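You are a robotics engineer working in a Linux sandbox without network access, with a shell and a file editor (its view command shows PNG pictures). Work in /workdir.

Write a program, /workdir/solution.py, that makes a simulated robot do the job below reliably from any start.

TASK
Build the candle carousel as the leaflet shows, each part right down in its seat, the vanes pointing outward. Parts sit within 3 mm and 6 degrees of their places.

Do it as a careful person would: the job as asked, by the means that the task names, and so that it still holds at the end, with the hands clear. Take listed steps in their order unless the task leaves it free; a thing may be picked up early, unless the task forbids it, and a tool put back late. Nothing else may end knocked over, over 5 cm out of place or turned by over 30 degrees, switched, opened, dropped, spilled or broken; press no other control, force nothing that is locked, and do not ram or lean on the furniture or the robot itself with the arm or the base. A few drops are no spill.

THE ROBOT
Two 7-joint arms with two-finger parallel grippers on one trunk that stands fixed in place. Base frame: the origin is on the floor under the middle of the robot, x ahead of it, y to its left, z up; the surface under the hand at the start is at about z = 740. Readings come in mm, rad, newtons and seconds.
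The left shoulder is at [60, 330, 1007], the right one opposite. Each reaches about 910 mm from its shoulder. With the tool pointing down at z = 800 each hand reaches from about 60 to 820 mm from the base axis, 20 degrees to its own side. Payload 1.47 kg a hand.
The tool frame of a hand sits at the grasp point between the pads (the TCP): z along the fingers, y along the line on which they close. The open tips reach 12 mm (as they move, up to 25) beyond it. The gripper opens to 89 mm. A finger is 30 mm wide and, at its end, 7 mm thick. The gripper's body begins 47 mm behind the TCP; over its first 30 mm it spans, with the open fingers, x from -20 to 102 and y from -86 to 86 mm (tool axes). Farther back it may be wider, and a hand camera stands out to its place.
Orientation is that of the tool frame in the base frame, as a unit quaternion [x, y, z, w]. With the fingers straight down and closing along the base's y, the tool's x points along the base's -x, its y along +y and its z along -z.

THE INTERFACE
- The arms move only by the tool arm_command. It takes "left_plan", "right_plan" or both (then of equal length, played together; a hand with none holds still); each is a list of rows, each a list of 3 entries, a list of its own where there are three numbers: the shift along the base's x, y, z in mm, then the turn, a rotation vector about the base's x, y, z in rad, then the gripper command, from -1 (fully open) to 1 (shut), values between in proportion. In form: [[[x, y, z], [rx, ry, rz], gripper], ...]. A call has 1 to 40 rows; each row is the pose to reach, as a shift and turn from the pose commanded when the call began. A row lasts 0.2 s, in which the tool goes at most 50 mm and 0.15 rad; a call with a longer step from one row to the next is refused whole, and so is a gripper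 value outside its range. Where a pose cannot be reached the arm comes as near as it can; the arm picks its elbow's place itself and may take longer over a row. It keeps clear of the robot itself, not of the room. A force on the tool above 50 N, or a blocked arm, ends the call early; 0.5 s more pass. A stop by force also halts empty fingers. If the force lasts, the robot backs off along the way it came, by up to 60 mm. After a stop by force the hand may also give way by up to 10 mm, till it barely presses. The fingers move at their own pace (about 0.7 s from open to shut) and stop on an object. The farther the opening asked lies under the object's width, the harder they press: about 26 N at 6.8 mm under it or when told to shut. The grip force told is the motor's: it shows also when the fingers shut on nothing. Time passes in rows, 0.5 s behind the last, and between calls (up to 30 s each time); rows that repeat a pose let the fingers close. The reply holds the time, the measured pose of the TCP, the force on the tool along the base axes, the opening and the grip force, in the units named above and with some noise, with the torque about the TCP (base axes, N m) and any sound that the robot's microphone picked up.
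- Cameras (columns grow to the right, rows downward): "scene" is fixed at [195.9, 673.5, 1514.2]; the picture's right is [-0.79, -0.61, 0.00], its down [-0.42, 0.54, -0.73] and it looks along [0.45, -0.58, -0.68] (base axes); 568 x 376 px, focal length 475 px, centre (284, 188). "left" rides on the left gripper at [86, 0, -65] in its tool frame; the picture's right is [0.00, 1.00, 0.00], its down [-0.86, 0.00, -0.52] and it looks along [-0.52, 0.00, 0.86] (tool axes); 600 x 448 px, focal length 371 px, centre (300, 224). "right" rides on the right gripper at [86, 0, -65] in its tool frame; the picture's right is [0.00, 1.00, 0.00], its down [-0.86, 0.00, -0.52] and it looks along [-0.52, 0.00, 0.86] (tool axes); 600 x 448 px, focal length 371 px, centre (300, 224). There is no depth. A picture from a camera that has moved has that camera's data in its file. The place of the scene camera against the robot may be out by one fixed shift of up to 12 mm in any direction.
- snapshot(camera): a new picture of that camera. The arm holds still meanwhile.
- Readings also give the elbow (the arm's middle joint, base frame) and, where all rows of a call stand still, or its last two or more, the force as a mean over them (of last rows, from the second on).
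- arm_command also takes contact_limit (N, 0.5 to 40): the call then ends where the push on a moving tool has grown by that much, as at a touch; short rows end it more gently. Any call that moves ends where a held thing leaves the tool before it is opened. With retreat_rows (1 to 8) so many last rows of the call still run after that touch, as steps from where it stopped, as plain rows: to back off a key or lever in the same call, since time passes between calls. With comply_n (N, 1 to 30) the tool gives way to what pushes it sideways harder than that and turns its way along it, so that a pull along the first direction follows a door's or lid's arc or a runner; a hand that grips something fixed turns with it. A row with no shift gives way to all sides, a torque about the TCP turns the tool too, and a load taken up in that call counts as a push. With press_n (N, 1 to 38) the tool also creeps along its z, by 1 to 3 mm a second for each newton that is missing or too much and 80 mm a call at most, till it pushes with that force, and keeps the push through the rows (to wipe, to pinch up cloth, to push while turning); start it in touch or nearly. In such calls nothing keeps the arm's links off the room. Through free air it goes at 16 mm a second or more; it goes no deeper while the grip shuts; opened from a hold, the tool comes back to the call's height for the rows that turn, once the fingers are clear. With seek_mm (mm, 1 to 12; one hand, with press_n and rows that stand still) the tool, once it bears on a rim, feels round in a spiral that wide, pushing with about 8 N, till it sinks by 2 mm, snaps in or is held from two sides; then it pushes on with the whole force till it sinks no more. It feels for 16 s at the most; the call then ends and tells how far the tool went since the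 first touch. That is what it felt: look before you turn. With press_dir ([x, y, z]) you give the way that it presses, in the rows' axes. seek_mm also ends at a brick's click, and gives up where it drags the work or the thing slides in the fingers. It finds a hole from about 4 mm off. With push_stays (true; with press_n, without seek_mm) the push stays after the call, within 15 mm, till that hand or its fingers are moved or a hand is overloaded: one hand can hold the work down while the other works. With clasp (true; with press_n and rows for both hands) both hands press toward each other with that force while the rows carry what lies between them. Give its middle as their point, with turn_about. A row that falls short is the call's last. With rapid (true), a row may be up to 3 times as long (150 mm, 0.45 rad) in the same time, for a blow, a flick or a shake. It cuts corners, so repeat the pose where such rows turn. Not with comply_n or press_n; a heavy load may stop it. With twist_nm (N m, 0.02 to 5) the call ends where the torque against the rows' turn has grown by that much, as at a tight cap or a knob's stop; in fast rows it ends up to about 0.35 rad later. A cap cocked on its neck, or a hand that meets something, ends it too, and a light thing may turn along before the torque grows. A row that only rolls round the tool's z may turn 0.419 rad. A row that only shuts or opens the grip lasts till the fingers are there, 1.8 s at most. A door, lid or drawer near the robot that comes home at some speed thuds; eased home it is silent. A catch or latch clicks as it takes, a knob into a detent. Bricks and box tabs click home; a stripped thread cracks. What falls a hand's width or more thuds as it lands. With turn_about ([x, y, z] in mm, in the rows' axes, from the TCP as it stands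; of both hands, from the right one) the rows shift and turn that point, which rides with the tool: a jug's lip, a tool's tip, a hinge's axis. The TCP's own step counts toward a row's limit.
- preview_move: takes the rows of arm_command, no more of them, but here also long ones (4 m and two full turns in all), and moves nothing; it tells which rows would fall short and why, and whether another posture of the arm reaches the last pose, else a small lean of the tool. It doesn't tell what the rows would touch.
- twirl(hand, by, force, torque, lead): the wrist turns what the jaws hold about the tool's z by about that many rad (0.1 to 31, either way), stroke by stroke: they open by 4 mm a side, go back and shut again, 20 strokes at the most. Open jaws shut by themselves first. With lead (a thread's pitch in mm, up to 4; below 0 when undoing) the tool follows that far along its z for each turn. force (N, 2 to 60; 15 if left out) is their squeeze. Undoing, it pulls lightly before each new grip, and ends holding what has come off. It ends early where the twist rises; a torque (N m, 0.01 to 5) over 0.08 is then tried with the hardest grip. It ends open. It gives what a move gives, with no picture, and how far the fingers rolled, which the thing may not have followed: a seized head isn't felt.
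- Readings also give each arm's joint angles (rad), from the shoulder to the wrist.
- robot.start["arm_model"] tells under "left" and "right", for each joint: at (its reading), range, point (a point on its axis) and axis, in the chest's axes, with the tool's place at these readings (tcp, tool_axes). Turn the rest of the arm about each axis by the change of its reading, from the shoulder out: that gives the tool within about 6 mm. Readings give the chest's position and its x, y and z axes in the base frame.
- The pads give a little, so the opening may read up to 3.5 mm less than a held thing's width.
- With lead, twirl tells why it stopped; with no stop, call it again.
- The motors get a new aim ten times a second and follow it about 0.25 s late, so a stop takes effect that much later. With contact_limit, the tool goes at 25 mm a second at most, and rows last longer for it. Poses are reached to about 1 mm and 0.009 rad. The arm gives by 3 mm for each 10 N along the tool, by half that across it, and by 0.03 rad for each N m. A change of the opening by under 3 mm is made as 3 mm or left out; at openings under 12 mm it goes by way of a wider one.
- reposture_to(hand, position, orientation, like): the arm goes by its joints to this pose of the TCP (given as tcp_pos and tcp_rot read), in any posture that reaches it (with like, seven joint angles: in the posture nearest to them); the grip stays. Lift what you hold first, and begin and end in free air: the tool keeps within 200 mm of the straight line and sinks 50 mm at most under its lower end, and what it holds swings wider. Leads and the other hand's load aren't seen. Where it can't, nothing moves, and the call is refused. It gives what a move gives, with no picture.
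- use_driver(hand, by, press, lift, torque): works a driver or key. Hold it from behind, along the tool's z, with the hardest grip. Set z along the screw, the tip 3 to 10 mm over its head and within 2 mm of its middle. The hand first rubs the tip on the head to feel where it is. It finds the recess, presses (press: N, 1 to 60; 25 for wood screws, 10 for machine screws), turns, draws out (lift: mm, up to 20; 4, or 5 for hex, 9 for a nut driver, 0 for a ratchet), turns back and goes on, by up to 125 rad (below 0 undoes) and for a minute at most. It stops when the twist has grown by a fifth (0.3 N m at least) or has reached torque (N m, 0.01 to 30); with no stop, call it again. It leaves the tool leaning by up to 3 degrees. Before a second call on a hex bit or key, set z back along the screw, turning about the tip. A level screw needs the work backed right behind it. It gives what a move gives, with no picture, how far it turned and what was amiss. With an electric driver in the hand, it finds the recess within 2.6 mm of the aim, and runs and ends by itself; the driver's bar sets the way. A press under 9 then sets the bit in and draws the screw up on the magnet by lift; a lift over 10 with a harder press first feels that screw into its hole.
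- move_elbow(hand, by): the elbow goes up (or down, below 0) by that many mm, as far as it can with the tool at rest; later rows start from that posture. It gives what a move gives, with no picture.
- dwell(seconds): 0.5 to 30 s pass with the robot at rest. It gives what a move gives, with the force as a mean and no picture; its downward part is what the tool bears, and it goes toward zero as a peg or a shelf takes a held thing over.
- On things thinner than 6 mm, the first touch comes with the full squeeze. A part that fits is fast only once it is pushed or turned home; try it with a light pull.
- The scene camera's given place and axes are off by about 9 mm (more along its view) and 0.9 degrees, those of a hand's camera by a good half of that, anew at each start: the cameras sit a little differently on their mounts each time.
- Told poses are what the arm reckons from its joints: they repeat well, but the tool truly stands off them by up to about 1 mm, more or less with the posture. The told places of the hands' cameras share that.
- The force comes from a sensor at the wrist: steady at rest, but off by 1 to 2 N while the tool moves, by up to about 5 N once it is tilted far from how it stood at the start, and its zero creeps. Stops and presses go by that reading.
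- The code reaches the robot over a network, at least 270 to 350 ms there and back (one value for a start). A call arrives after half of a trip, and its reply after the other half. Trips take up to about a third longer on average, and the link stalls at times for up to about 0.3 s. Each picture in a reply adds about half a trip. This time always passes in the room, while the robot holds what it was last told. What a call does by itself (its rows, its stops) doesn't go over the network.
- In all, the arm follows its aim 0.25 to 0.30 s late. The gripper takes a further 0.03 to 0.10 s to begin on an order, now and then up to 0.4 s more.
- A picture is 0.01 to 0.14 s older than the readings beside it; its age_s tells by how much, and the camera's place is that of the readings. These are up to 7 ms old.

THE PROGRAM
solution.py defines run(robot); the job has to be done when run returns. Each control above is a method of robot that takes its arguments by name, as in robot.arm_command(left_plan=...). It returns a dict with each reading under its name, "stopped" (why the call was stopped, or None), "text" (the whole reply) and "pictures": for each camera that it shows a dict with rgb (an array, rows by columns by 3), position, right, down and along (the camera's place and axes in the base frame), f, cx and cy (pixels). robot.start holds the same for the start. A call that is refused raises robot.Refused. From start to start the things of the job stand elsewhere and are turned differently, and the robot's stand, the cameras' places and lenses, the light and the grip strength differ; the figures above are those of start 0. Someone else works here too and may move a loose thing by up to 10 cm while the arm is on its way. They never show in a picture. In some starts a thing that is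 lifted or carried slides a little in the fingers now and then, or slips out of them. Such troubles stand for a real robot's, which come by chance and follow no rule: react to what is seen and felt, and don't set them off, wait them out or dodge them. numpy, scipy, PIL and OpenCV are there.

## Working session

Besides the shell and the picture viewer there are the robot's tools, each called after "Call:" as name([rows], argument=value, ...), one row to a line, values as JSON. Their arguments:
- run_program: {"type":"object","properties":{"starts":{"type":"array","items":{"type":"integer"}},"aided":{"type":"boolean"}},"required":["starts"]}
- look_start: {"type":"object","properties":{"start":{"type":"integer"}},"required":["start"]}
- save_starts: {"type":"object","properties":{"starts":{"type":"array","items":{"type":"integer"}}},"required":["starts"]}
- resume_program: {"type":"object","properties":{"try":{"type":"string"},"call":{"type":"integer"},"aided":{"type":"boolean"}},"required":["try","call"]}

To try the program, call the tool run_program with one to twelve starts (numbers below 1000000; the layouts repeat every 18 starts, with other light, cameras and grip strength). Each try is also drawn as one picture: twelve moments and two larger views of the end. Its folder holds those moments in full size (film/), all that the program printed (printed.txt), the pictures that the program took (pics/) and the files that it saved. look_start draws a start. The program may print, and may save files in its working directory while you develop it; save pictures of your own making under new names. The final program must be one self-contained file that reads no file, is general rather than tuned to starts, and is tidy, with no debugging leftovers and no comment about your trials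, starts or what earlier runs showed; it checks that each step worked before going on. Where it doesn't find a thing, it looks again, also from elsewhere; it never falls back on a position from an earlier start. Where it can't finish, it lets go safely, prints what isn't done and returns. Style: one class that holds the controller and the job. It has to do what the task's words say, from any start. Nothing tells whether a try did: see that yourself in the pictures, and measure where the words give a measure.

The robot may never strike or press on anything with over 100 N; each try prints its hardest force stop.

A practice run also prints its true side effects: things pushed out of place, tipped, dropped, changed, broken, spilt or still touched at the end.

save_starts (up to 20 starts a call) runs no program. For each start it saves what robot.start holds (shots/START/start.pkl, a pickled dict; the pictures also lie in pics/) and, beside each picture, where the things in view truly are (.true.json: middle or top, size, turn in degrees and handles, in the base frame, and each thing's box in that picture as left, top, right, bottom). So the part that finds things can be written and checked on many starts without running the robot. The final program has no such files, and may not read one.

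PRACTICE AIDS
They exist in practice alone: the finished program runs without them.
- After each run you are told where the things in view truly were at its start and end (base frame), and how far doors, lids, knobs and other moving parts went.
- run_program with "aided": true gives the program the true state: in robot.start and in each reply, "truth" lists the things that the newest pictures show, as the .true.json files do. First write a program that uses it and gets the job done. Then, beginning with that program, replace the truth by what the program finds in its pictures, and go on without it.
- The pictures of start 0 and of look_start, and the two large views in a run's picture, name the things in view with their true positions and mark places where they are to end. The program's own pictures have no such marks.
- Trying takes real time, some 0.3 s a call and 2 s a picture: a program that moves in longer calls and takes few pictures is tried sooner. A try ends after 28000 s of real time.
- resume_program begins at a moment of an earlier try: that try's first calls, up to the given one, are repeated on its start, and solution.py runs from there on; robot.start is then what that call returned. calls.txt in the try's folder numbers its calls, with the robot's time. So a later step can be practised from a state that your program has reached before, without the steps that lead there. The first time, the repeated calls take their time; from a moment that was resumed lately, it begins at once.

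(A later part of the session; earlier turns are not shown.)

View /workdir/tmp/a.png

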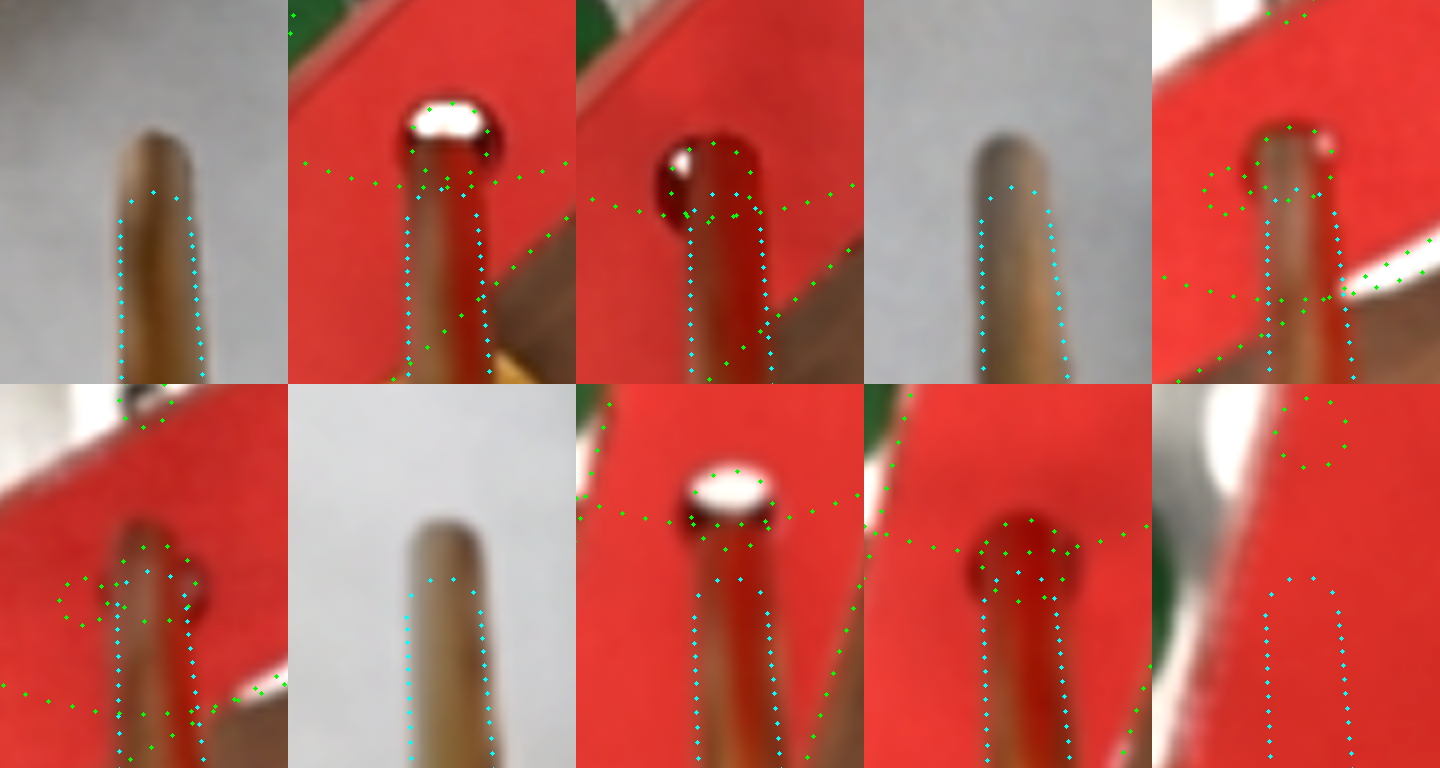

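```bash
cd /workdir; ls; wc -l src/*.py; cat src/a_geom.py src/b_parts.py
```

```text
dev
pics
runs
shots
solution.py
src
start0
tmp
   58 src/a_geom.py
   95 src/b_parts.py
  181 src/c_vision.py
  153 src/d_search.py
  233 src/e_plan.py
  731 src/f_job.py
 1451 total
"""Builds the candle carousel with two arms, guided by the cameras on the hands.

Lengths are in mm and poses are 4 x 4 matrices. A part's frame has z up and its origin under its middle.
"""
from collections import Counter
from contextlib import suppress
from functools import cache, partial
from itertools import product
from types import SimpleNamespace

import cv2
import numpy as np
from numpy.linalg import inv, norm
from scipy.spatial import ConvexHull
from scipy.spatial.transform import Rotation

TABLE = 740.0
SIDE = {"left": 1, "right": -1}


# ---------------------------------------------------------------- geometry

def frame(turn, at):
    """Pose(s) from rotation matrices and positions."""
    pose = np.zeros(np.shape(turn)[:-2] + (4, 4))
    pose[..., :3, :3], pose[..., :3, 3], pose[..., 3, 3] = turn, at, 1
    return pose


def shift(x=0.0, y=0.0, z=0.0):
    return frame(np.eye(3), (x, y, z))


def screw(step):
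    """Pose from a shift and a rotation vector."""
    return frame(Rotation.from_rotvec(step[3:]).as_matrix(), step[:3])


def turn(axis, degrees):
    return screw(np.radians(degrees) * np.eye(6)["xyz".index(axis) + 3])


def gap(start, end):
    """Shift and rotation vector that lead from one pose to another, in the outer axes."""
    relative = end[..., :3, :3] @ np.swapaxes(start[..., :3, :3], -1, -2)
    return np.concatenate([end[..., :3, 3] - start[..., :3, 3], Rotation.from_matrix(relative).as_rotvec()], -1)


def between(start, end, share):
    step = gap(start, end) * share
    return frame(screw(step)[:3, :3] @ start[:3, :3], start[:3, 3] + step[:3])


def apply(pose, points):
    return points @ np.swapaxes(pose[..., :3, :3], -1, -2) + pose[..., None, :3, 3]


DOWN = turn("y", 180)


# ---------------------------------------------------------------- shapes

def lathe(*profile, at=(0, 0), corners=32, phase=0.0):
    """Corner points of a body of revolution, from (radius, height) pairs."""
    angles = np.radians(phase + np.arange(corners) * 360 / corners)
    return np.array([(at[0] + r * np.cos(a), at[1] + r * np.sin(a), z) for r, z in profile for a in angles])


def block(xs, ys, zs):
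    return np.array(list(product(xs, ys, zs)), float)


def circle(radius, count, phase=0.0):
    return lathe((radius, 0), corners=count, phase=phase)[:, :2]


def piece(colour, points, traced=True):
    """A convex piece of one colour. Only the outlines of traced pieces are sought in pictures."""
    flat = np.ptp(points[:, 2]) == 0
    hull = ConvexHull(np.vstack([points, points - (0, 0, 0.01)]) if flat else points)
    return SimpleNamespace(colour=colour, points=points, traced=traced, flat=flat,
                           planes=np.unique(hull.equations.round(5), axis=0))


def plate(colour, outline, height):
    """An upright prism that is traced by the rim of its top."""
    return [piece(colour, np.vstack([outline, outline + (0, 0, height)]), False), piece(colour, outline + (0, 0, height))]


def hole(radius, z, at=(0, 0), **form):
    return piece("dark", lathe((radius, z), at=at, **form))


def rack(length, width, height, screws):
    return [piece("brown", block((-length / 2, length / 2), (-width / 2, width / 2), (0, height)))] + [
        piece("white", lathe((3.2, height + 0.5), at=(x, 0))) for x in (-screws, screws)]


def tip(opening):
    """How far the fingers reach beyond the tool's origin."""
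    return np.sqrt(55 ** 2 - (opening / 2 - 9) ** 2) - 30


def fingers(opening):
    end, pieces = tip(opening) - 2.2, []
    for side in (-1, 1):
        for x, ys, zs, traced in ((14.8, (0.13, 2.25), (-38, 1.13), True), (15.67, (2.25, 7), (-38, 0), True),
                                  (7.5, (7, 14), (-38, -8.9), True), (22, (2, 40), (-50, -32), False)):
            pieces.append(piece("black", block((-x, x), side * (opening / 2 + np.array(ys)), end + np.array(zs)), traced))
    return pieces


CUPS, PILLAR_HOLES, TREE_HOLES, VANE_HOLES = circle(85, 4, 45), circle(66, 2), circle(30, 3, 90), circle(18.5, 6)
BLADE = np.array([(x, s * y, z) for x, y in ((34, 9.1), (87.8, 20.8), (97.8, 12)) for s in (-1, 1) for z in (-1, 1)])
SHAPES = {
    "base": plate("brown", lathe((116.9, 0), corners=8, phase=22.5), 22) + [hole(5.28, 21.7, at) for at in PILLAR_HOLES]
    + [piece("brass", lathe((14.3, 24.6))), piece("brass", lathe((2.5, 24), (2.5, 32)), False)]
    + [piece("brass", lathe(*form, at=at)) for at in CUPS for form in ([(17.2, 24.6)], [(9.7, 24), (9.7, 40)])],
    "turntable": plate("white", lathe((43.7, 0), corners=64), 10) + [hole(3.05, 9.6, at) for at in TREE_HOLES]
    + [piece("white", lathe((9, 10), (9, 32)), False), hole(3.1, 31)],
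    "tree": [piece("green", lathe((11.35, 13.5), (11.35, 23.4))), piece("green", lathe((9.1, 23.4), (9.1, 34.8))),
             piece("green", lathe((6.55, 34.8), (6.55, 42.4), (0.8, 55.5))), piece("brown", lathe((1.9, 0), (2.7, 0.8), (2.7, 13.5)))],
    "pillar": [piece("wood", lathe((9, 13), (9, 133))), piece("wood", lathe((5, 133), (5, 143.5), (4, 146))),
               piece("wood", lathe((4, 0), (5, 2.5), (5, 13)))]
    + [piece("red", lathe((9.05, z - 1.6), (9.05, z + 1.6))) for z in (26.8, 34.8, 110.7, 118.7)],
    "beam": plate("red", block((-82, 82), (-12, 12), [0]), 14) + [hole(3.4, 13.3)] + [hole(5.4, 13.3, at) for at in PILLAR_HOLES],
    "spindle": [piece("brass", lathe((1.8, 0), (2.8, 2), (2.8, 127))), piece("brass", lathe((7.9, 127), (7.9, 141))),
                piece("brass", lathe((2.8, 141), (2.8, 161), (1.8, 164)))],
    "candle": [piece("red", lathe((5.65, 0), (6.75, 1.1), (6.75, 60), (2.3, 67)))],
    "hub": plate("red", lathe((27.3, 0), corners=48), 16) + [hole(3.2, 15.5)]
    + [hole(5.33, 15.5, at, corners=4, phase=45 + 60 * k) for k, at in enumerate(VANE_HOLES)],
    "vane": [piece("wood", block((-4.9, 36.6), (-5, 5), (0, 11.2))), piece("wood", apply(shift(z=5.6) @ turn("x", 30), BLADE)),
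             piece("wood", block((-3.5, 3.5), (-3.5, 3.5), (-11.7, 0)))],
    "vane rack": rack(200, 22, 22, 92), "candle rack": rack(210, 30, 19, 97),
    "pillar rack": rack(180, 30, 29.5, 82), "tree rack": rack(170, 30, 13.5, 77),
    "leaflet": [piece("paper", apply(turn("y", 29.8), block((0, 3), (-213, 213), (0, 305))))],
}


def thing(kind, pose, parent=None, pieces=None):
    """Something with a pose, which is relative to its parent (a hand or the part it sits on) if it has one."""
    return SimpleNamespace(kind=kind, pose=pose, parent=parent, pieces=SHAPES[kind] if pieces is None else pieces)


def located(item, view=None):
    """Pose in the base frame. A view's hand counts where it was when the picture was taken."""
    if view is not None and item is view.hand:
        return view.tool
    return item.pose if item.parent is None else located(item.parent, view) @ item.pose


def lineage(item):
    return [] if item is None else [item] + lineage(item.parent)
```

```bash
cd /workdir; cat src/c_vision.py src/d_search.py
```

```text
# ---------------------------------------------------------------- pictures

FOCAL, CENTRE = 370.6, np.array([299.5, 223.5])
MOUNT = shift(86.3, 0, -64.5) @ turn("y", -31.13) @ turn("z", 90)
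TABLE_GREY = 140.0
# Colour clusters: middle and spread of log lightness, log red/green and log green/blue, with the table as grey.
TINTS = {
    "table": [(4.95, 0.0, 0.0, 0.17, 0.025, 0.03), (4.35, 0.0, 0.0, 0.3, 0.04, 0.045)],
    "white": [(5.4, 0.01, 0.01, 0.11, 0.025, 0.03)],
    "paper": [(5.2, 0.04, 0.085, 0.12, 0.025, 0.03), (4.92, 0.06, 0.13, 0.14, 0.025, 0.035)],
    "brown": [(3.71, 0.45, 0.31, 0.35, 0.08, 0.09), (4.48, 0.37, 0.26, 0.15, 0.04, 0.05), (4.62, 0.3, 0.2, 0.16, 0.05, 0.04)],
    "wood": [(4.45, 0.35, 0.49, 0.22, 0.05, 0.06), (4.76, 0.27, 0.42, 0.13, 0.04, 0.05),
             (5.04, 0.18, 0.36, 0.11, 0.035, 0.045), (5.23, 0.11, 0.28, 0.11, 0.035, 0.05)],
    "brass": [(3.72, 0.55, 1.1, 0.25, 0.13, 0.26), (4.25, 0.39, 1.03, 0.25, 0.08, 0.24),
              (4.73, 0.26, 0.87, 0.14, 0.05, 0.1), (5.1, 0.12, 0.64, 0.16, 0.06, 0.12)],
    "red": [(3.75, 1.5, 0.13, 0.3, 0.22, 0.07), (4.42, 1.07, 0.04, 0.16, 0.12, 0.06), (4.72, 0.72, 0.03, 0.2, 0.17, 0.05)],
    "green": [(3.85, -0.68, 0.6, 0.25, 0.14, 0.12)],
    "dark": [(2.9, 0.2, 0.04, 0.3, 0.3, 0.08)],
}
TINT_NAMES = np.array([name for name, clusters in TINTS.items() for _ in clusters])
TINT_FORMS = np.vstack(list(TINTS.values())).astype(np.float32)


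def tints(rgb):
    """For each pixel, the chance that it belongs to each colour cluster."""
    log = np.log(np.maximum(rgb, 0) + 12)
    score = -np.log(TINT_FORMS[:, 3:]).sum(1)
    for k, value in enumerate((log.mean(-1), log[..., 0] - log[..., 1], log[..., 1] - log[..., 2])):
        score = score - 4 * np.log1p(((value[..., None] - TINT_FORMS[:, k]) / TINT_FORMS[:, k + 3]) ** 2 / 7)
    chance = np.exp(score - score.max(-1, keepdims=True))
    return chance / chance.sum(-1, keepdims=True)


def project(points):
    return points[..., :2] / np.maximum(points[..., 2:], 1.0) * FOCAL + CENTRE


def in_picture(pixels, border=5):
    return (abs(pixels - CENTRE) < CENTRE - border).all(-1)


def in_camera(item, view):
    return inv(located(view.hand.camera, view)) @ located(item, view)


def contour(flat, points, step):
    """Evenly spaced points on the convex outline that the points have in a projection, and its outward normals."""
    first = cv2.convexHull(flat.astype(np.float32), returnPoints=False)[:, 0]
    second = np.roll(first, -1)
    sides = flat[second] - flat[first]
    lengths = norm(sides, axis=1) + 1e-9
    ends = np.cumsum(lengths)
    count = int(np.clip(ends[-1] / step, 8, 300))
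    along = (np.arange(count) + 0.5) * ends[-1] / count
    k = np.searchsorted(ends, along)
    rest = ((ends[k] - along) / lengths[k])[:, None]
    return points[first[k]] * rest + points[second[k]] * (1 - rest), sides[k, ::-1] * (1, -1) / lengths[k, None]


def first_hits(view, things, pixels):
    """Depth and colour of the nearest piece that each pixel looks at, and the id of the thing it belongs to."""
    depth, colour, owner = np.full(len(pixels), np.inf), np.full(len(pixels), "", "U8"), np.zeros(len(pixels), int)
    rays = np.c_[(pixels - CENTRE) / FOCAL, np.ones(len(pixels))]
    for item in things:
        pose = in_camera(item, view)
        eye = inv(pose)[:3, 3]
        for part in item.pieces:
            corners = project(apply(pose, part.points))
            near = np.flatnonzero(((pixels >= corners.min(0)) & (pixels <= corners.max(0))).all(1))
            if len(near):
                slope = rays[near] @ pose[:3, :3] @ part.planes[:, :3].T + 1e-12
                reach = -(part.planes[:, :3] @ eye + part.planes[:, 3]) / slope
                enter, leave = np.where(slope < 0, reach, 0).max(1), np.where(slope > 0, reach, np.inf).min(1)
                front = enter - 1.5 * (part.colour == "dark")
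                hit = (enter < leave) & (front < depth[near])
                depth[near[hit]], colour[near[hit]], owner[near[hit]] = front[hit], part.colour, id(item)
    return depth, colour, owner


def outline(view, item, others):
    """The points of a thing's outlines that should show against another colour."""
    pose, rows = in_camera(item, view), [np.zeros((0, 6))]
    for k, part in enumerate(item.pieces):
        corners = apply(pose, part.points)
        if part.traced and corners[:, 2].min() > 5:
            points, normals = contour(project(corners), part.points, 3)
            rows.append(np.c_[points, normals, np.full(len(points), k)])
    rows = np.vstack(rows)
    rows = rows[in_picture(project(apply(pose, rows[:, :3])))]
    seen, normals, index = apply(pose, rows[:, :3]), rows[:, 3:5], rows[:, 5].astype(int)
    own = np.array([part.colour for part in item.pieces])[index]
    things = [item] + [other for other in others + [view.fingers] if other is not item]
    both = np.vstack([project(seen) - normals, project(seen) + 2.5 * normals])
    (_, depth), (inner, outer), (owner, _) = (np.split(values, 2) for values in first_hits(view, things, both))
    keep = (owner == id(item)) & (inner == own) & (outer != own) & (outer != "black") & (depth > seen[:, 2] - 4)
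    return SimpleNamespace(view=view, item=item, points=rows[keep, :3], normals=normals[keep], index=index[keep],
                           colour=own[keep], beyond=outer[keep])


def find_edges(trace, width):
    """Seeks each outline point's edge across the outline, within so many pixels."""
    seen = apply(in_camera(trace.item, trace.view), trace.points)
    trace.slack = np.clip(0.65 * FOCAL / np.median(seen[:, 2]), 1.3, 3) if trace.item.kind != "fingers" else 1.3
    pixels, width = project(seen), max(width, round(trace.slack + 0.7))
    offsets = np.arange(-width - 3, width + 3.1, 0.5)
    spots = (pixels[:, None] + offsets[:, None] * trace.normals[:, None]).astype(np.float32)
    strips = cv2.remap(trace.view.image, spots, None, cv2.INTER_LINEAR, borderMode=cv2.BORDER_REPLICATE)
    mirrored = ["brown", "wood"] * (trace.item.kind == "spindle")
    own = np.isin(TINT_NAMES, ["dark"] + mirrored + [part.colour for part in trace.item.pieces]) & (trace.beyond[:, None] != TINT_NAMES)
    match = (tints(strips) * own[:, None]).sum(-1)
    shade = -np.log(strips.sum(-1) + 30)
    match = np.where(np.isin(trace.colour, ("dark", "black"))[:, None], shade, match)
    change = norm(strips[:, 4:-8] - strips[:, 8:-4], axis=-1)
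    fall = match[:, 2:-10] - match[:, 10:-2]
    merit = np.clip(fall, 0, 0.6) * np.sqrt(change) * np.exp(-0.3 * (offsets[6:-6] / width) ** 2)
    row, best = np.arange(len(pixels)), merit.argmax(1)
    window = strips[row[:, None], best[:, None] + np.arange(1, 12)]
    across = window[:, :2].mean(1) - window[:, -2:].mean(1)
    slope = np.maximum(-np.diff(np.einsum("ijk,ik->ij", window, across)), 0) ** 2
    offset = offsets[best + 6] + slope @ (np.arange(10) / 2 - 2.25) / (slope.sum(1) + 1e-9)
    trace.edges = pixels + offset[:, None] * trace.normals
    trace.found = (fall[row, best] > 0.25) & (change[row, best] > 6)


def misses(trace):
    """How far each outline point lies from its edge, and how that changes with the point's place before the camera."""
    seen = apply(in_camera(trace.item, trace.view), trace.points)
    slope = np.c_[trace.normals, -(trace.normals * seen[:, :2]).sum(1) / seen[:, 2]] * FOCAL / seen[:, 2:]
    return ((project(seen) - trace.edges) * trace.normals).sum(1), slope, seen


def freedom(item, shifts, degrees, pivot=None):
    """How far a thing may be off its pose, along and about the axes of a pivot frame (else its parent's, at its origin)."""
    pivot = shift(*item.pose[:3, 3]) if pivot is None else pivot
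    spread = np.r_[np.broadcast_to(shifts, 3), np.radians(np.broadcast_to(degrees, 3))]
    return SimpleNamespace(item=item, spread=spread, pivot=pivot, rest=inv(pivot) @ item.pose)


def fit(views, freedoms, traced, others, widths=(8, 4, 2)):
    """Moves the free things till the outlines of the traced ones lie on the edges in the pictures."""
    steps, prior = np.zeros((len(freedoms), 6)), np.concatenate([free.spread + 1e-6 for free in freedoms]) ** -2.0
    for width in widths:
        traces = [outline(view, view.fingers if item == "fingers" else item, others) for view in views for item in traced]
        traces = [trace for trace in traces if len(trace.points)]
        for trace in traces:
            find_edges(trace, width)
        for scale in (width / 2, width / 3, width / 4, width / 4):
            normal, pull = np.diag(prior), -prior * steps.ravel()
            for trace in traces:
                miss, slope, seen = misses(trace)
                jac = np.zeros((len(miss), len(freedoms), 6))
                camera = trace.view.hand.camera
                for k, free in enumerate(freedoms):
                    sign = any(free.item is link for link in lineage(trace.item)) - (free.item is camera)
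                    if sign:
                        axes = in_camera(free.item, trace.view) @ inv(free.rest)
                        lever = np.cross(seen - axes[:3, 3], slope)
                        jac[:, k] = sign * np.c_[slope @ axes[:3, :3], lever @ axes[:3, :3]]
                jac = jac.reshape(len(miss), -1)
                weight = trace.found / (1 + (miss / max(scale, trace.slack / 2.6)) ** 2) / max(scale, 1.5) ** 2
                # Blur and glare may swell or shrink a whole outline a little, which tells nothing about the pose.
                swell = weight / np.sqrt(weight.sum() + 0.5 ** -2)
                normal += jac.T @ (jac * weight[:, None]) - np.outer(swell @ jac, swell @ jac)
                pull -= jac.T @ (miss * weight) - (swell @ jac) * (swell @ miss)
            steps += np.linalg.solve(normal, pull).reshape(-1, 6)
            for free, step in zip(freedoms, steps):
                free.item.pose = free.pivot @ screw(step) @ free.rest
    return traces


def support(traces, item):
    """The share of a thing's visible outline that lies on edges (small pieces count more), and its length in points."""
    hits = total = count = 0
    for trace in traces:
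        if trace.item is item:
            weight = np.bincount(trace.index)[trace.index] ** -0.5
            hits += weight @ (trace.found & (abs(misses(trace)[0]) < trace.slack))
            total, count = total + weight.sum(), count + len(weight)
    return hits / max(total, 1e-9), count


# ---------------------------------------------------------------- finding things

CELL, CORNER, GRID = 2.0, np.array([220.0, -760.0]), (400, 760)
FIXTURES = {"leaflet": 1, "vane rack": 2, "candle rack": 1, "pillar rack": 1, "tree rack": 1}
PARTS = {"turntable": 1, "tree": 3, "pillar": 2, "beam": 1, "spindle": 1, "candle": 4, "hub": 1, "vane": 6}

def vane_rest(height, pitch, roll):
    return shift(z=height) @ turn("y", pitch) @ turn("x", roll), 360


# The ways in which a thing may rest: its pose over the table, and the turn after which it looks the same.
RESTS = {
    "leaflet": [(turn("z", -45), 90)], "base": [(shift(), 180)], "vane rack": [(shift(), 180)], "candle rack": [(shift(), 180)],
    "pillar rack": [(shift(), 180)], "tree rack": [(shift(), 180)], "turntable": [(shift(), 120)],
    "tree": [(shift(), 1)], "pillar": [(shift(z=17), 1)], "beam": [(shift(), 180)], "spindle": [(shift(z=4), 1)],
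    "candle": [(shift(z=4), 1)], "hub": [(shift(), 60)],
    "vane": [vane_rest(22.6, 4, 0), vane_rest(11.7, 7.7, -38.9), vane_rest(12.3, 9.5, -30)],
}
FALLEN = {
    "tree": [(shift(z=15.5) @ turn("y", 100.6), 360), (shift(z=11.35) @ turn("y", 90), 360)],
    "pillar": [(shift(z=9) @ turn("y", 90), 180)], "spindle": [(shift(z=2.7) @ turn("y", 87.7), 360)],
    "candle": [(shift(z=6.75) @ turn("y", 90), 360)],
    "vane": [vane_rest(8.8, 0, -60.8), vane_rest(5.5, -6.9, -81.9), vane_rest(5.7, -8.3, 90), vane_rest(11.3, 0, 131.2),
             vane_rest(16, 5.6, 147), vane_rest(12.3, 0, 166.6)],
}


def middle(kind):
    points = np.vstack([part.points for part in SHAPES[kind]])
    return (points.min(0) + points.max(0)) / 2


def centre(item):
    return apply(located(item), middle(item.kind)[None])[0]


def depth_in(item, points):
    """How deep each point lies in a thing; below zero outside it."""
    local = apply(inv(located(item)), points)
    return np.max([-(local @ part.planes[:, :3].T + part.planes[:, 3]).max(1) for part in item.pieces], 0)


def probes(kind, rest):
    """Points that show a resting thing's main colour, and points beside it or in its holes that don't."""
    item, inside, outside = thing(kind, rest), [], []
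    for part in item.pieces:
        points = apply(rest, part.points)
        size = np.ptp(points, axis=0)
        if part.colour == item.pieces[0].colour and part.traced:
            rim, normals = contour(points[:, :2], points, max(size[:2].max() / 8, 5))
            if size[2] > 2 * size[:2].max():
                rim[:, 2] = points[:, 2].min() + size[2] * np.linspace(0.2, 0.9, len(rim))
            margin = np.c_[normals, np.zeros(len(rim))] * max(size[:2].max() / 40, 2.5)
            inside.append(rim - margin)
            outside.append(rim + 1.8 * margin)
        elif part.flat and part.colour != "white":
            outside.append(np.tile(points.mean(0), (2, 1)))
    return np.vstack(inside), np.vstack(outside)


def colour_map(views, colour, height):
    """Over the table's grid: how well the pictures agree that there is this colour at this height."""
    total = np.zeros(GRID[::-1] + (2,), np.float32)
    lens = np.array([[FOCAL, 0, CENTRE[0]], [0, FOCAL, CENTRE[1]], [0, 0, 1]])
    for view in views:
        if colour not in view.layers:
            free = np.ones(view.image.shape[:2], np.float32)
            for part in view.fingers.pieces:
                corners = project(apply(in_camera(view.fingers, view), part.points))
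                cv2.fillConvexPoly(free, cv2.convexHull(corners.astype(np.int32)), 0)
            chances = tints(view.image)
            view.layers = {name: (255 * np.dstack([chances[..., TINT_NAMES == name].sum(-1) * free, free])).astype(np.uint8)
                           for name in set(TINT_NAMES)}
        pose = inv(located(view.hand.camera, view)) @ shift(*CORNER, height) @ np.diag([CELL, CELL, 1, 1])
        total += cv2.warpPerspective(view.layers[colour], lens @ pose[:3, [0, 1, 3]], GRID,
                                     flags=cv2.INTER_LINEAR | cv2.WARP_INVERSE_MAP)
    return (total[..., 0] / np.maximum(total[..., 1], 128)).T.copy()


def table_top(views):
    """The convex outline of the table, as far as the pictures show it."""
    grey = cv2.erode((colour_map(views, "table", TABLE) > 0.5).astype(np.uint8), np.ones((9, 9)))
    patch = max(cv2.findContours(grey, cv2.RETR_EXTERNAL, cv2.CHAIN_APPROX_SIMPLE)[0], key=cv2.contourArea)
    return ConvexHull(CORNER + CELL * patch[:, 0, ::-1]).equations - (0, 0, 10)


def on_table(table, points):
    return (points[..., :2] @ table[:, :2].T + table[:, 2]).max(-1) < 0


def guesses(views, kind, rest, period, maps, table):
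    """The poses in this rest at which the colours fit best, each with its score."""
    colour = SHAPES[kind][0].colour
    rest = shift(*-apply(rest, middle(kind)[None])[0, :2], TABLE) @ rest
    inside, outside = probes(kind, rest)
    points = np.vstack([inside, outside])
    weights = np.r_[np.full(len(inside), 1 / len(inside)), np.full(len(outside), -1 / len(outside))]
    levels = (np.round(np.r_[points[:, 2], np.median(inside[:, 2])] / 5) * 5).astype(int)
    for level in set(levels):
        if (colour, level) not in maps:
            maps[colour, level] = colour_map(views, colour, level)
    reach = norm(points[:, :2], axis=1).max()
    stride = 1 + int(reach / 70)
    cells = np.argwhere(cv2.blur(maps[colour, levels[-1]], (int(reach / 4) + 1,) * 2)[::stride, ::stride] > 0.15) * stride
    cells = cells[on_table(table, CORNER + CELL * cells)]
    yaws = np.arange(0, period, np.clip(250 / reach, 3, 10))
    scores, index = np.zeros((len(yaws), len(cells)), np.float32), cells @ (GRID[1], 1)
    for score, yaw in zip(scores, yaws):
        offsets = np.round(apply(turn("z", yaw), points)[:, :2] / CELL).astype(int) @ (GRID[1], 1)
        for offset, level, weight in zip(offsets, levels, weights):
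            score += weight * maps[colour, level].take(index + offset, mode="clip")
    best, found = scores.max(0), []
    while len(cells) and best.max() > 0.2 and len(found) < 12:
        k = best.argmax()
        found.append((best[k], shift(*CORNER + CELL * cells[k]) @ turn("z", yaws[scores[:, k].argmax()]) @ rest))
        best[norm(cells - cells[k], axis=1) * CELL < max(12, reach / 2)] = 0
    return found


def overlaps(item, others):
    """Whether a thing would share its room with one of the others; parts may stand in racks."""
    points = item.pieces[0].points
    heart = (points.min(0) + points.max(0)) / 2
    core = apply(located(item), np.vstack([heart + share * (points - heart) for share in (0.1, 0.3, 0.5, 0.7)]))
    return any((depth_in(other, core) > -1).mean() > 0.3 for other in others)


def best_views(views, item):
    """The views that show most of a thing's outline."""
    showing = [view for view in views if in_picture(project(apply(in_camera(item, view), item.pieces[0].points))).any()]
    return sorted(showing, key=lambda view: -len(outline(view, item, []).points))[:4]


def discover(views, wanted, known, table, fallen=False):
    """Finds up to the wanted number of each kind in the pictures, besides the known things."""
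    maps, checked, found = {}, [], []
    for kind, count in wanted.items():
        rests = RESTS[kind] + FALLEN.get(kind, []) * fallen
        options = [guess for rest, period in rests for guess in guesses(views, kind, rest, period, maps, table)]
        options = [(score, thing(kind, pose)) for score, pose in sorted(options, key=lambda guess: -guess[0])]
        for score, item in [option for option in options if not overlaps(option[1], known)][:count + 4 + 2 * len(rests)]:
            lean = 1 if kind == "vane" else 0.05
            traces = fit(best_views(views, item), [freedom(item, (5, 5, 0.05), (lean, lean, 8))], [item], known, (6, 3, 2))
            share, length = support(traces, item)
            item.info = (round(float(score), 2), round(share, 2), length)
            if share > 0.45 and length > 15:
                checked.append((2 * share + score, item))
    for _, item in sorted(checked, key=lambda pair: -pair[0]):
        if sum(other.kind == item.kind for other in found) < wanted[item.kind] and not overlaps(item, known + found):
            found.append(item)
    return found
```

```bash
cd /workdir; cat src/e_plan.py
```

```text
# ---------------------------------------------------------------- reach and room

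def read_arm(model, chest):
    """An arm's joint axes in the base frame."""
    return SimpleNamespace(
        at=np.array(model["at"]), limits=np.array(model["range"]).T, points=apply(chest, np.array(model["point"])),
        axes=np.array(model["axis"]) @ chest[:3, :3].T / norm(model["axis"], axis=1)[:, None],
        tool=chest @ frame(Rotation.from_matrix(np.transpose(model["tool_axes"])).as_matrix(), model["tcp"]))


def forward(arm, angles):
    """Tool poses, joint axes and joint points for rows of joint angles."""
    pose, axes, points = np.eye(4)[None].repeat(len(angles), 0), [], []
    for axis, point, angle in zip(arm.axes, arm.points, (angles - arm.at).T):
        axes.append(pose[:, :3, :3] @ axis)
        points.append(pose[:, :3, :3] @ point + pose[:, :3, 3])
        rotation = Rotation.from_rotvec(angle[:, None] * axis).as_matrix()
        pose = pose @ frame(rotation, point - rotation @ point)
    return pose @ arm.tool, np.stack(axes, 1), np.stack(points, 1)


def inverse(arm, side, poses, seeds=None):
    """Joint angles that reach the poses with the elbow up (or near the seeds), and whether they do."""
    if seeds is None:
        out = (poses @ shift(z=-250))[:, :2, 3] - arm.points[0, :2]
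        bearing = -side * np.arctan2(out[:, 1], out[:, 0])
        seeds = np.tile([0, 0.3, 0, 1.6, 0, 1.2, 0], (len(poses), 1))
        seeds[:, 0] = bearing
        seeds[:, 1] = (norm(out, axis=1) - 420) / 350
        seeds[:, 3] = 2.0 - seeds[:, 1]
        reached, axes, _ = forward(arm, seeds)
        relative = Rotation.from_matrix(np.swapaxes(reached[:, :3, :3], 1, 2) @ poses[:, :3, :3]).as_quat(canonical=True)
        seeds[:, 6] = 2 * np.arctan2(relative[:, 2], relative[:, 3]) * np.sign(axes[0, 6] @ reached[0, :3, 2])
    low, high = arm.limits[0] + 0.2, arm.limits[1] - 0.2
    low[3] = 0.62
    angles = np.clip(seeds, low, high)
    for _ in range(25):
        reached, axes, points = forward(arm, angles)
        error = gap(reached, poses) / [300, 300, 300, 1, 1, 1]
        if abs(error).max() < 2e-4:
            break
        jac = np.concatenate([np.cross(axes, reached[:, None, :3, 3] - points) / 300, axes], 2)
        free = np.ones_like(angles)
        for _ in range(2):
            j = jac * free[..., None]
            step = (j @ np.linalg.solve(np.swapaxes(j, 1, 2) @ j + 0.002 * np.eye(6), error[..., None]))[..., 0]
            free = ~((angles >= high) & (step > 0) | (angles <= low) & (step < 0)) * free
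        angles = np.clip(angles + step * 0.4 / np.maximum(0.4, abs(step).max(1, keepdims=True)), low, high)
    return angles, norm(error, axis=1) < 0.003


def awkwardness(angles):
    """A cost for a stretched or swivelled elbow, and for a wrist that is straight or near its end."""
    return (9 * np.maximum(0.95 - angles[..., 3], 0) + 5 * np.maximum(abs(angles[..., 6]) - 2.55, 0)
            + 7 * np.maximum(0.35 - abs(angles[..., 5]), 0) + 1.5 * abs(angles[..., 2]) + 0.3 * abs(angles[..., 4]))


@cache
def cloud(kind):
    """Points on the surface of a kind of thing."""
    spacing, found = {"leaflet": 12, "base": 4}.get(kind, 3), []
    for part in SHAPES[kind]:
        for a, b, c in [] if part.flat else part.points[ConvexHull(part.points).simplices]:
            steps = np.linspace(0, 1, int(max(norm(b - a), norm(c - a), norm(c - b)) / spacing * 1.5) + 2)
            u, v = (grid.reshape(-1, 1) for grid in np.meshgrid(steps, steps))
            found.append(a + u * (b - a) + u * v * (c - b))
    points = np.vstack(found)
    cells = np.round(points / spacing).astype(int)
    outermost = np.argsort(-norm(points - points.mean(0), axis=1))
    return points[outermost[np.unique(cells[outermost], axis=0, return_index=True)[1]]]


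def clouds(things):
    return np.vstack([np.zeros((0, 3))] + [apply(located(item), cloud(item.kind)) for item in things])


def hand_boxes(opening, narrowest):
    """The gripper as boxes in the tool frame, mirrored in y: low corner, high corner and the margin to keep."""
    end, half = tip(opening), opening / 2
    return np.array([
        (-15.7, narrowest / 2, end - 38, 15.7, half + 7, tip(narrowest), 0.5),
        (-7.5, half, end - 38, 7.5, half + 14, end - 10, 1.5), (-15, half, -47, 15, half + 20, end - 30, 3),
        (-15, half, -47, 15, half + 28, end - 38, 3), (-15, half, -77, 15, half + 43, end - 55, 4),
        (-21, 0, -77, 21, 51, -47, 5), (-30, 0, -105, 30, 51, -77, 6), (-42, 0, -250, 42, 51, -105, 6),
        (-62, 0, -125, -30, 22, -76, 6), (72, 0, -105, 114, 14, -56, 8), (35, 0, -128, 80, 10, -88, 8)])


def room(poses, boxes, points, floor=-np.inf):
    """For each pose, how far the boxes stay from the points and over the floor, beyond their margins (25 at most)."""
    low, high, margin = boxes[:, :3], boxes[:, 3:6], boxes[:, 6]
    corners = np.array([block((a[0], b[0]), (-b[1], b[1]), (a[2], b[2])) for a, b in zip(low, high)])
    heights = (corners @ poses[:, None, 2, :3, None])[..., 0].min(-1) + poses[:, None, 2, 3]
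    result = np.minimum((heights - margin).min(1) - floor, 25)
    points = points[points[:, 2] > heights.min() - 35]
    for k in np.flatnonzero(result > -1):
        local = apply(inv(poses[k]), points[points[:, 2] > heights[k].min() - 35])
        local[:, 1] = abs(local[:, 1])
        local = local[((local > low.min(0) - 35) & (local < high.max(0) + 35)).all(1), None]
        if len(local):
            apart = np.maximum(low - local, local - high)
            result[k] = min(result[k], (norm(np.maximum(apart, 0), axis=2) + np.minimum(apart.max(2), 0) - margin).min())
    return result


@cache
def part_boxes(kind):
    bounds = [(part.points.min(0), part.points.max(0), abs(part.points[:, 1]).max()) for part in SHAPES[kind] if not part.flat]
    return np.array([(low[0], 0, low[2], high[0], half, high[2], 2) for low, high, half in bounds])


def distance(points, start, end):
    """How near the nearest point comes to a straight stretch."""
    share = np.clip((points - start) @ (end - start) / norm(end - start) ** 2, 0, 1)[:, None]
    return norm(points - start - share * (end - start), axis=1).min(initial=np.inf)


def link_room(arm, angles, points):
    """For each posture, how far the forearm and the wrist stay from the points."""
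    poses, _, joints = forward(arm, angles)
    result = np.full(len(angles), 25.0)
    for k, (elbow, wrist, knuckle) in enumerate(zip(joints[:, 3], joints[:, 5], (poses @ shift(z=-247))[:, :3, 3])):
        near = points[points[:, 2] > min(elbow[2], wrist[2], knuckle[2]) - 95]
        result[k] = min(25, distance(near, elbow, wrist) - 68, distance(near, wrist, knuckle) - 68)
    return result


def spaced(poses, length, angle):
    """Indices into a dense path such that each step is at most that long and turns at most that far."""
    steps = gap(poses[:-1], poses[1:])
    along = np.r_[0, np.cumsum(np.maximum(norm(steps[:, :3], axis=1) / length, norm(steps[:, 3:], axis=1) / angle))]
    return np.searchsorted(along, np.linspace(0, along[-1], int(along[-1]) + 2)[1:] - 1e-9)


# ---------------------------------------------------------------- grasps and seats

def gripping(width, play, places, spins, zone=None):
    """How a kind of part is gripped: its width there, the fingers' play before they shut, where along its x and how low
    they may reach, the turns about its z after which it fits alike, and the stretch of its length to hold if it lies."""
    return SimpleNamespace(width=width, play=play, places=places, spins=spins, zone=zone)


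ROUND = tuple(range(0, 360, 15))
GRIPS = {
    "turntable": gripping(18, 12, [(0, 13)], ROUND),
    "tree": gripping(22.6, 8, [(0, 13.5)], ROUND, (14, 23)),
    "pillar": gripping(18, 10, [(0, 106)], ROUND, (85, 132)),
    "beam": gripping(24, 8, [(0, 2.5), (30, 2.5), (-30, 2.5)], (0, 180)),
    "spindle": gripping(15.8, 10, [(0, 126.5)], ROUND, (127, 141)),
    "candle": gripping(13.5, 10, [(0, 38)], ROUND, (28, 60)),
    "hub": gripping(54.6, 10, [(0, 2.5)], ROUND),
    "vane": gripping(10, 5, [(16.5, 2), (12, 2), (12, 4)], (0,), (6, 30)),
}
# The leaflet's steps: the kind of part, what it sits on, how high over its seat it meets a rim, and its seats.
STEPS = [
    ("turntable", "base", (8,), [shift(z=24.2)]),
    ("tree", "turntable", (9,), [shift(*at, 1) for at in TREE_HOLES]),
    ("pillar", "base", (13,), [shift(*at, 9) for at in PILLAR_HOLES]),
    ("beam", "base", (13,), [shift(z=142)]),
    ("spindle", "beam", (123, 23.2), [shift(z=-109)]),
    ("candle", "base", (15.5,), [shift(*at, 24.5) for at in CUPS]),
    ("hub", "spindle", (23,), [shift(z=141)]),
    ("vane", "hub", (11.2,), [shift(*VANE_HOLES[k], 16.5) @ turn("z", 60 * k) for k in (0, 3, 1, 4, 2, 5)]),
]
# How far the seated parts that carry others may be off, in mm and degrees.
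PLAY = {"turntable": ((0.25, 0.25, 0), (0, 0, 4)), "beam": ((0.3, 0.3, 0), (0, 0, 0.2)), "hub": ((0.4, 0.4, 0.1), (1.5, 1.5, 5))}
# Where a part is tried round a hole, in mm: first along the camera's line of sight, where pictures tell least.
FEELING = [(0, 0), (1, 0), (-1, 0), (0, 1), (0, -1), (2, 0.5), (-2, -0.5), (-1.6, 1.3), (1.6, -1.3), (3.2, 0), (-3.2, 0),
           (0.5, 2.1), (-0.5, -2.1)]
# Where a hand stops to look the table over, as x, y, yaw and pitch on its own side.
STATIONS = [
    [(600, 130, 10, 0), (600, 400, 40, 0), (640, 420, 180, 31), (430, 420, 180, 31), (450, 150, 170, 31), (640, 150, 170, 31)],
    [(400, 280, 180, 20), (540, 540, 190, 31), (690, 290, 180, 40), (550, 280, 180, 31), (600, 20, 150, 35)]]
HOVER, LIFT, RETREAT = 80, 50, 70
TALLEST = TABLE + 205


def grasp(cost, pose, width, play, spins, fit_for_seat=True):
    """A tool pose in a part's frame. The spins are turns about the part's z that give grasps as good."""
    return SimpleNamespace(cost=cost, pose=pose, width=width, play=play, spins=spins, fit_for_seat=fit_for_seat)


@cache
def square_grasps(kind):
    """Grasps from a part's top with the pads flat on it, cheapest first. A pitch above zero raises the camera."""
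    grip, found = GRIPS[kind], []
    flips = (0, 180) if kind == "vane" else (0,)
    forms = [(flip / 70, flip, pitch, np.clip(pitch / 3, -9, 9) * (grip.spins == ROUND))
             for flip, pitch in product(flips, (0, 8, -8, 16, -16, 25, -25, 35, 45, 55))]
    if grip.spins == ROUND:
        forms += [(9, spin, pitch, 9 * np.sign(pitch)) for spin in (0, 5, 10) for pitch in (12, -12, 16, -16, 20, -20, 30, 40, 50)]
    for (k, (x, low)), (cost, spin, pitch, aside) in product(enumerate(grip.places), forms):
        lift = (15.7 - abs(aside)) * abs(np.sin(np.radians(pitch)))
        pose = shift(x, 0, low + lift) @ turn("z", spin) @ DOWN @ turn("y", pitch) @ shift(aside, 0, -tip(grip.width))
        if room(pose[None], hand_boxes(grip.width + 3, grip.width + 3), cloud(kind))[0] > -0.3:
            found.append(grasp(cost + abs(pitch) / 12 + (pitch < 0) * 0.3 + 0.8 * k, pose, grip.width, grip.play, grip.spins))
    return sorted(found, key=lambda option: option.cost)


def straddling_grasps(item):
    """Grasps across a lying part that stop just short of what it lies on. A vane is so held by its stem's corners."""
    grip, vane, found = GRIPS[item.kind], item.kind == "vane", []
    axis, width = item.pose[:3, 0 if vane else 2], 15 if vane else grip.width
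    across = np.cross((0, 0, 1), axis) / norm(axis[:2])
    zone = apply(item.pose @ shift(z=5.75 * vane), np.zeros((1, 3))) + np.outer(np.arange(*grip.zone), axis)
    floor, boxes = clouds([item])[:, 2].min(), hand_boxes(width + 8, width)
    anchors, leans = (zone[0] + np.outer((8, 12, 16), axis), (0, 15, -15, 28, -28)) if vane else (zone[[4, -5, -1]], (0,))
    for anchor, lean, flip, pitch in product(anchors, leans, (0, 180), (0, 15, -15, 25, -25, 35, -35, 45)):
        pose = frame(np.c_[axis, across, np.cross(axis, across)], anchor) @ turn("x", lean) @ turn("z", flip) @ DOWN
        pose = pose @ turn("y", pitch) @ shift(z=-tip(width) - 20)
        pose = pose @ shift(z=min((room(pose[None], boxes[:1], zone[:0], floor + 0.8)[0]) / -pose[2, 2], 26))
        local = apply(inv(pose), zone)
        contact = np.sum((abs(local[:, 0]) < 14) & (local[:, 2] < tip(width) - 1.5))
        if contact >= 5 and room(pose[None], hand_boxes(width + 3, width + 3), clouds([item]), floor)[0] > -0.3:
            cost = abs(pitch) / 25 + abs(lean) / 12 + max(14 - contact, 0) / 4
            found.append(grasp(cost, inv(item.pose) @ pose, width, 8, (0,), not vane))
    return sorted(found, key=lambda option: option.cost)


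def grasps(item):
    """All grasps that come at a loose part from above."""
    lying = GRIPS[item.kind].zone and item.pose[2, 2] < 0.9
    return square_grasps(item.kind) * bool(item.pose[2, 2] > 0.6) + (straddling_grasps(item) if lying else [])


def hover_height(seat):
    return seat.rims[0] + (20 if seat.kind == "spindle" else 40)


def upright(pose):
    """The pose turned to stand upright, with its heading kept."""
    return shift(*pose[:3, 3]) @ turn("z", np.degrees(np.arctan2(pose[1, 0], pose[0, 0])))
```

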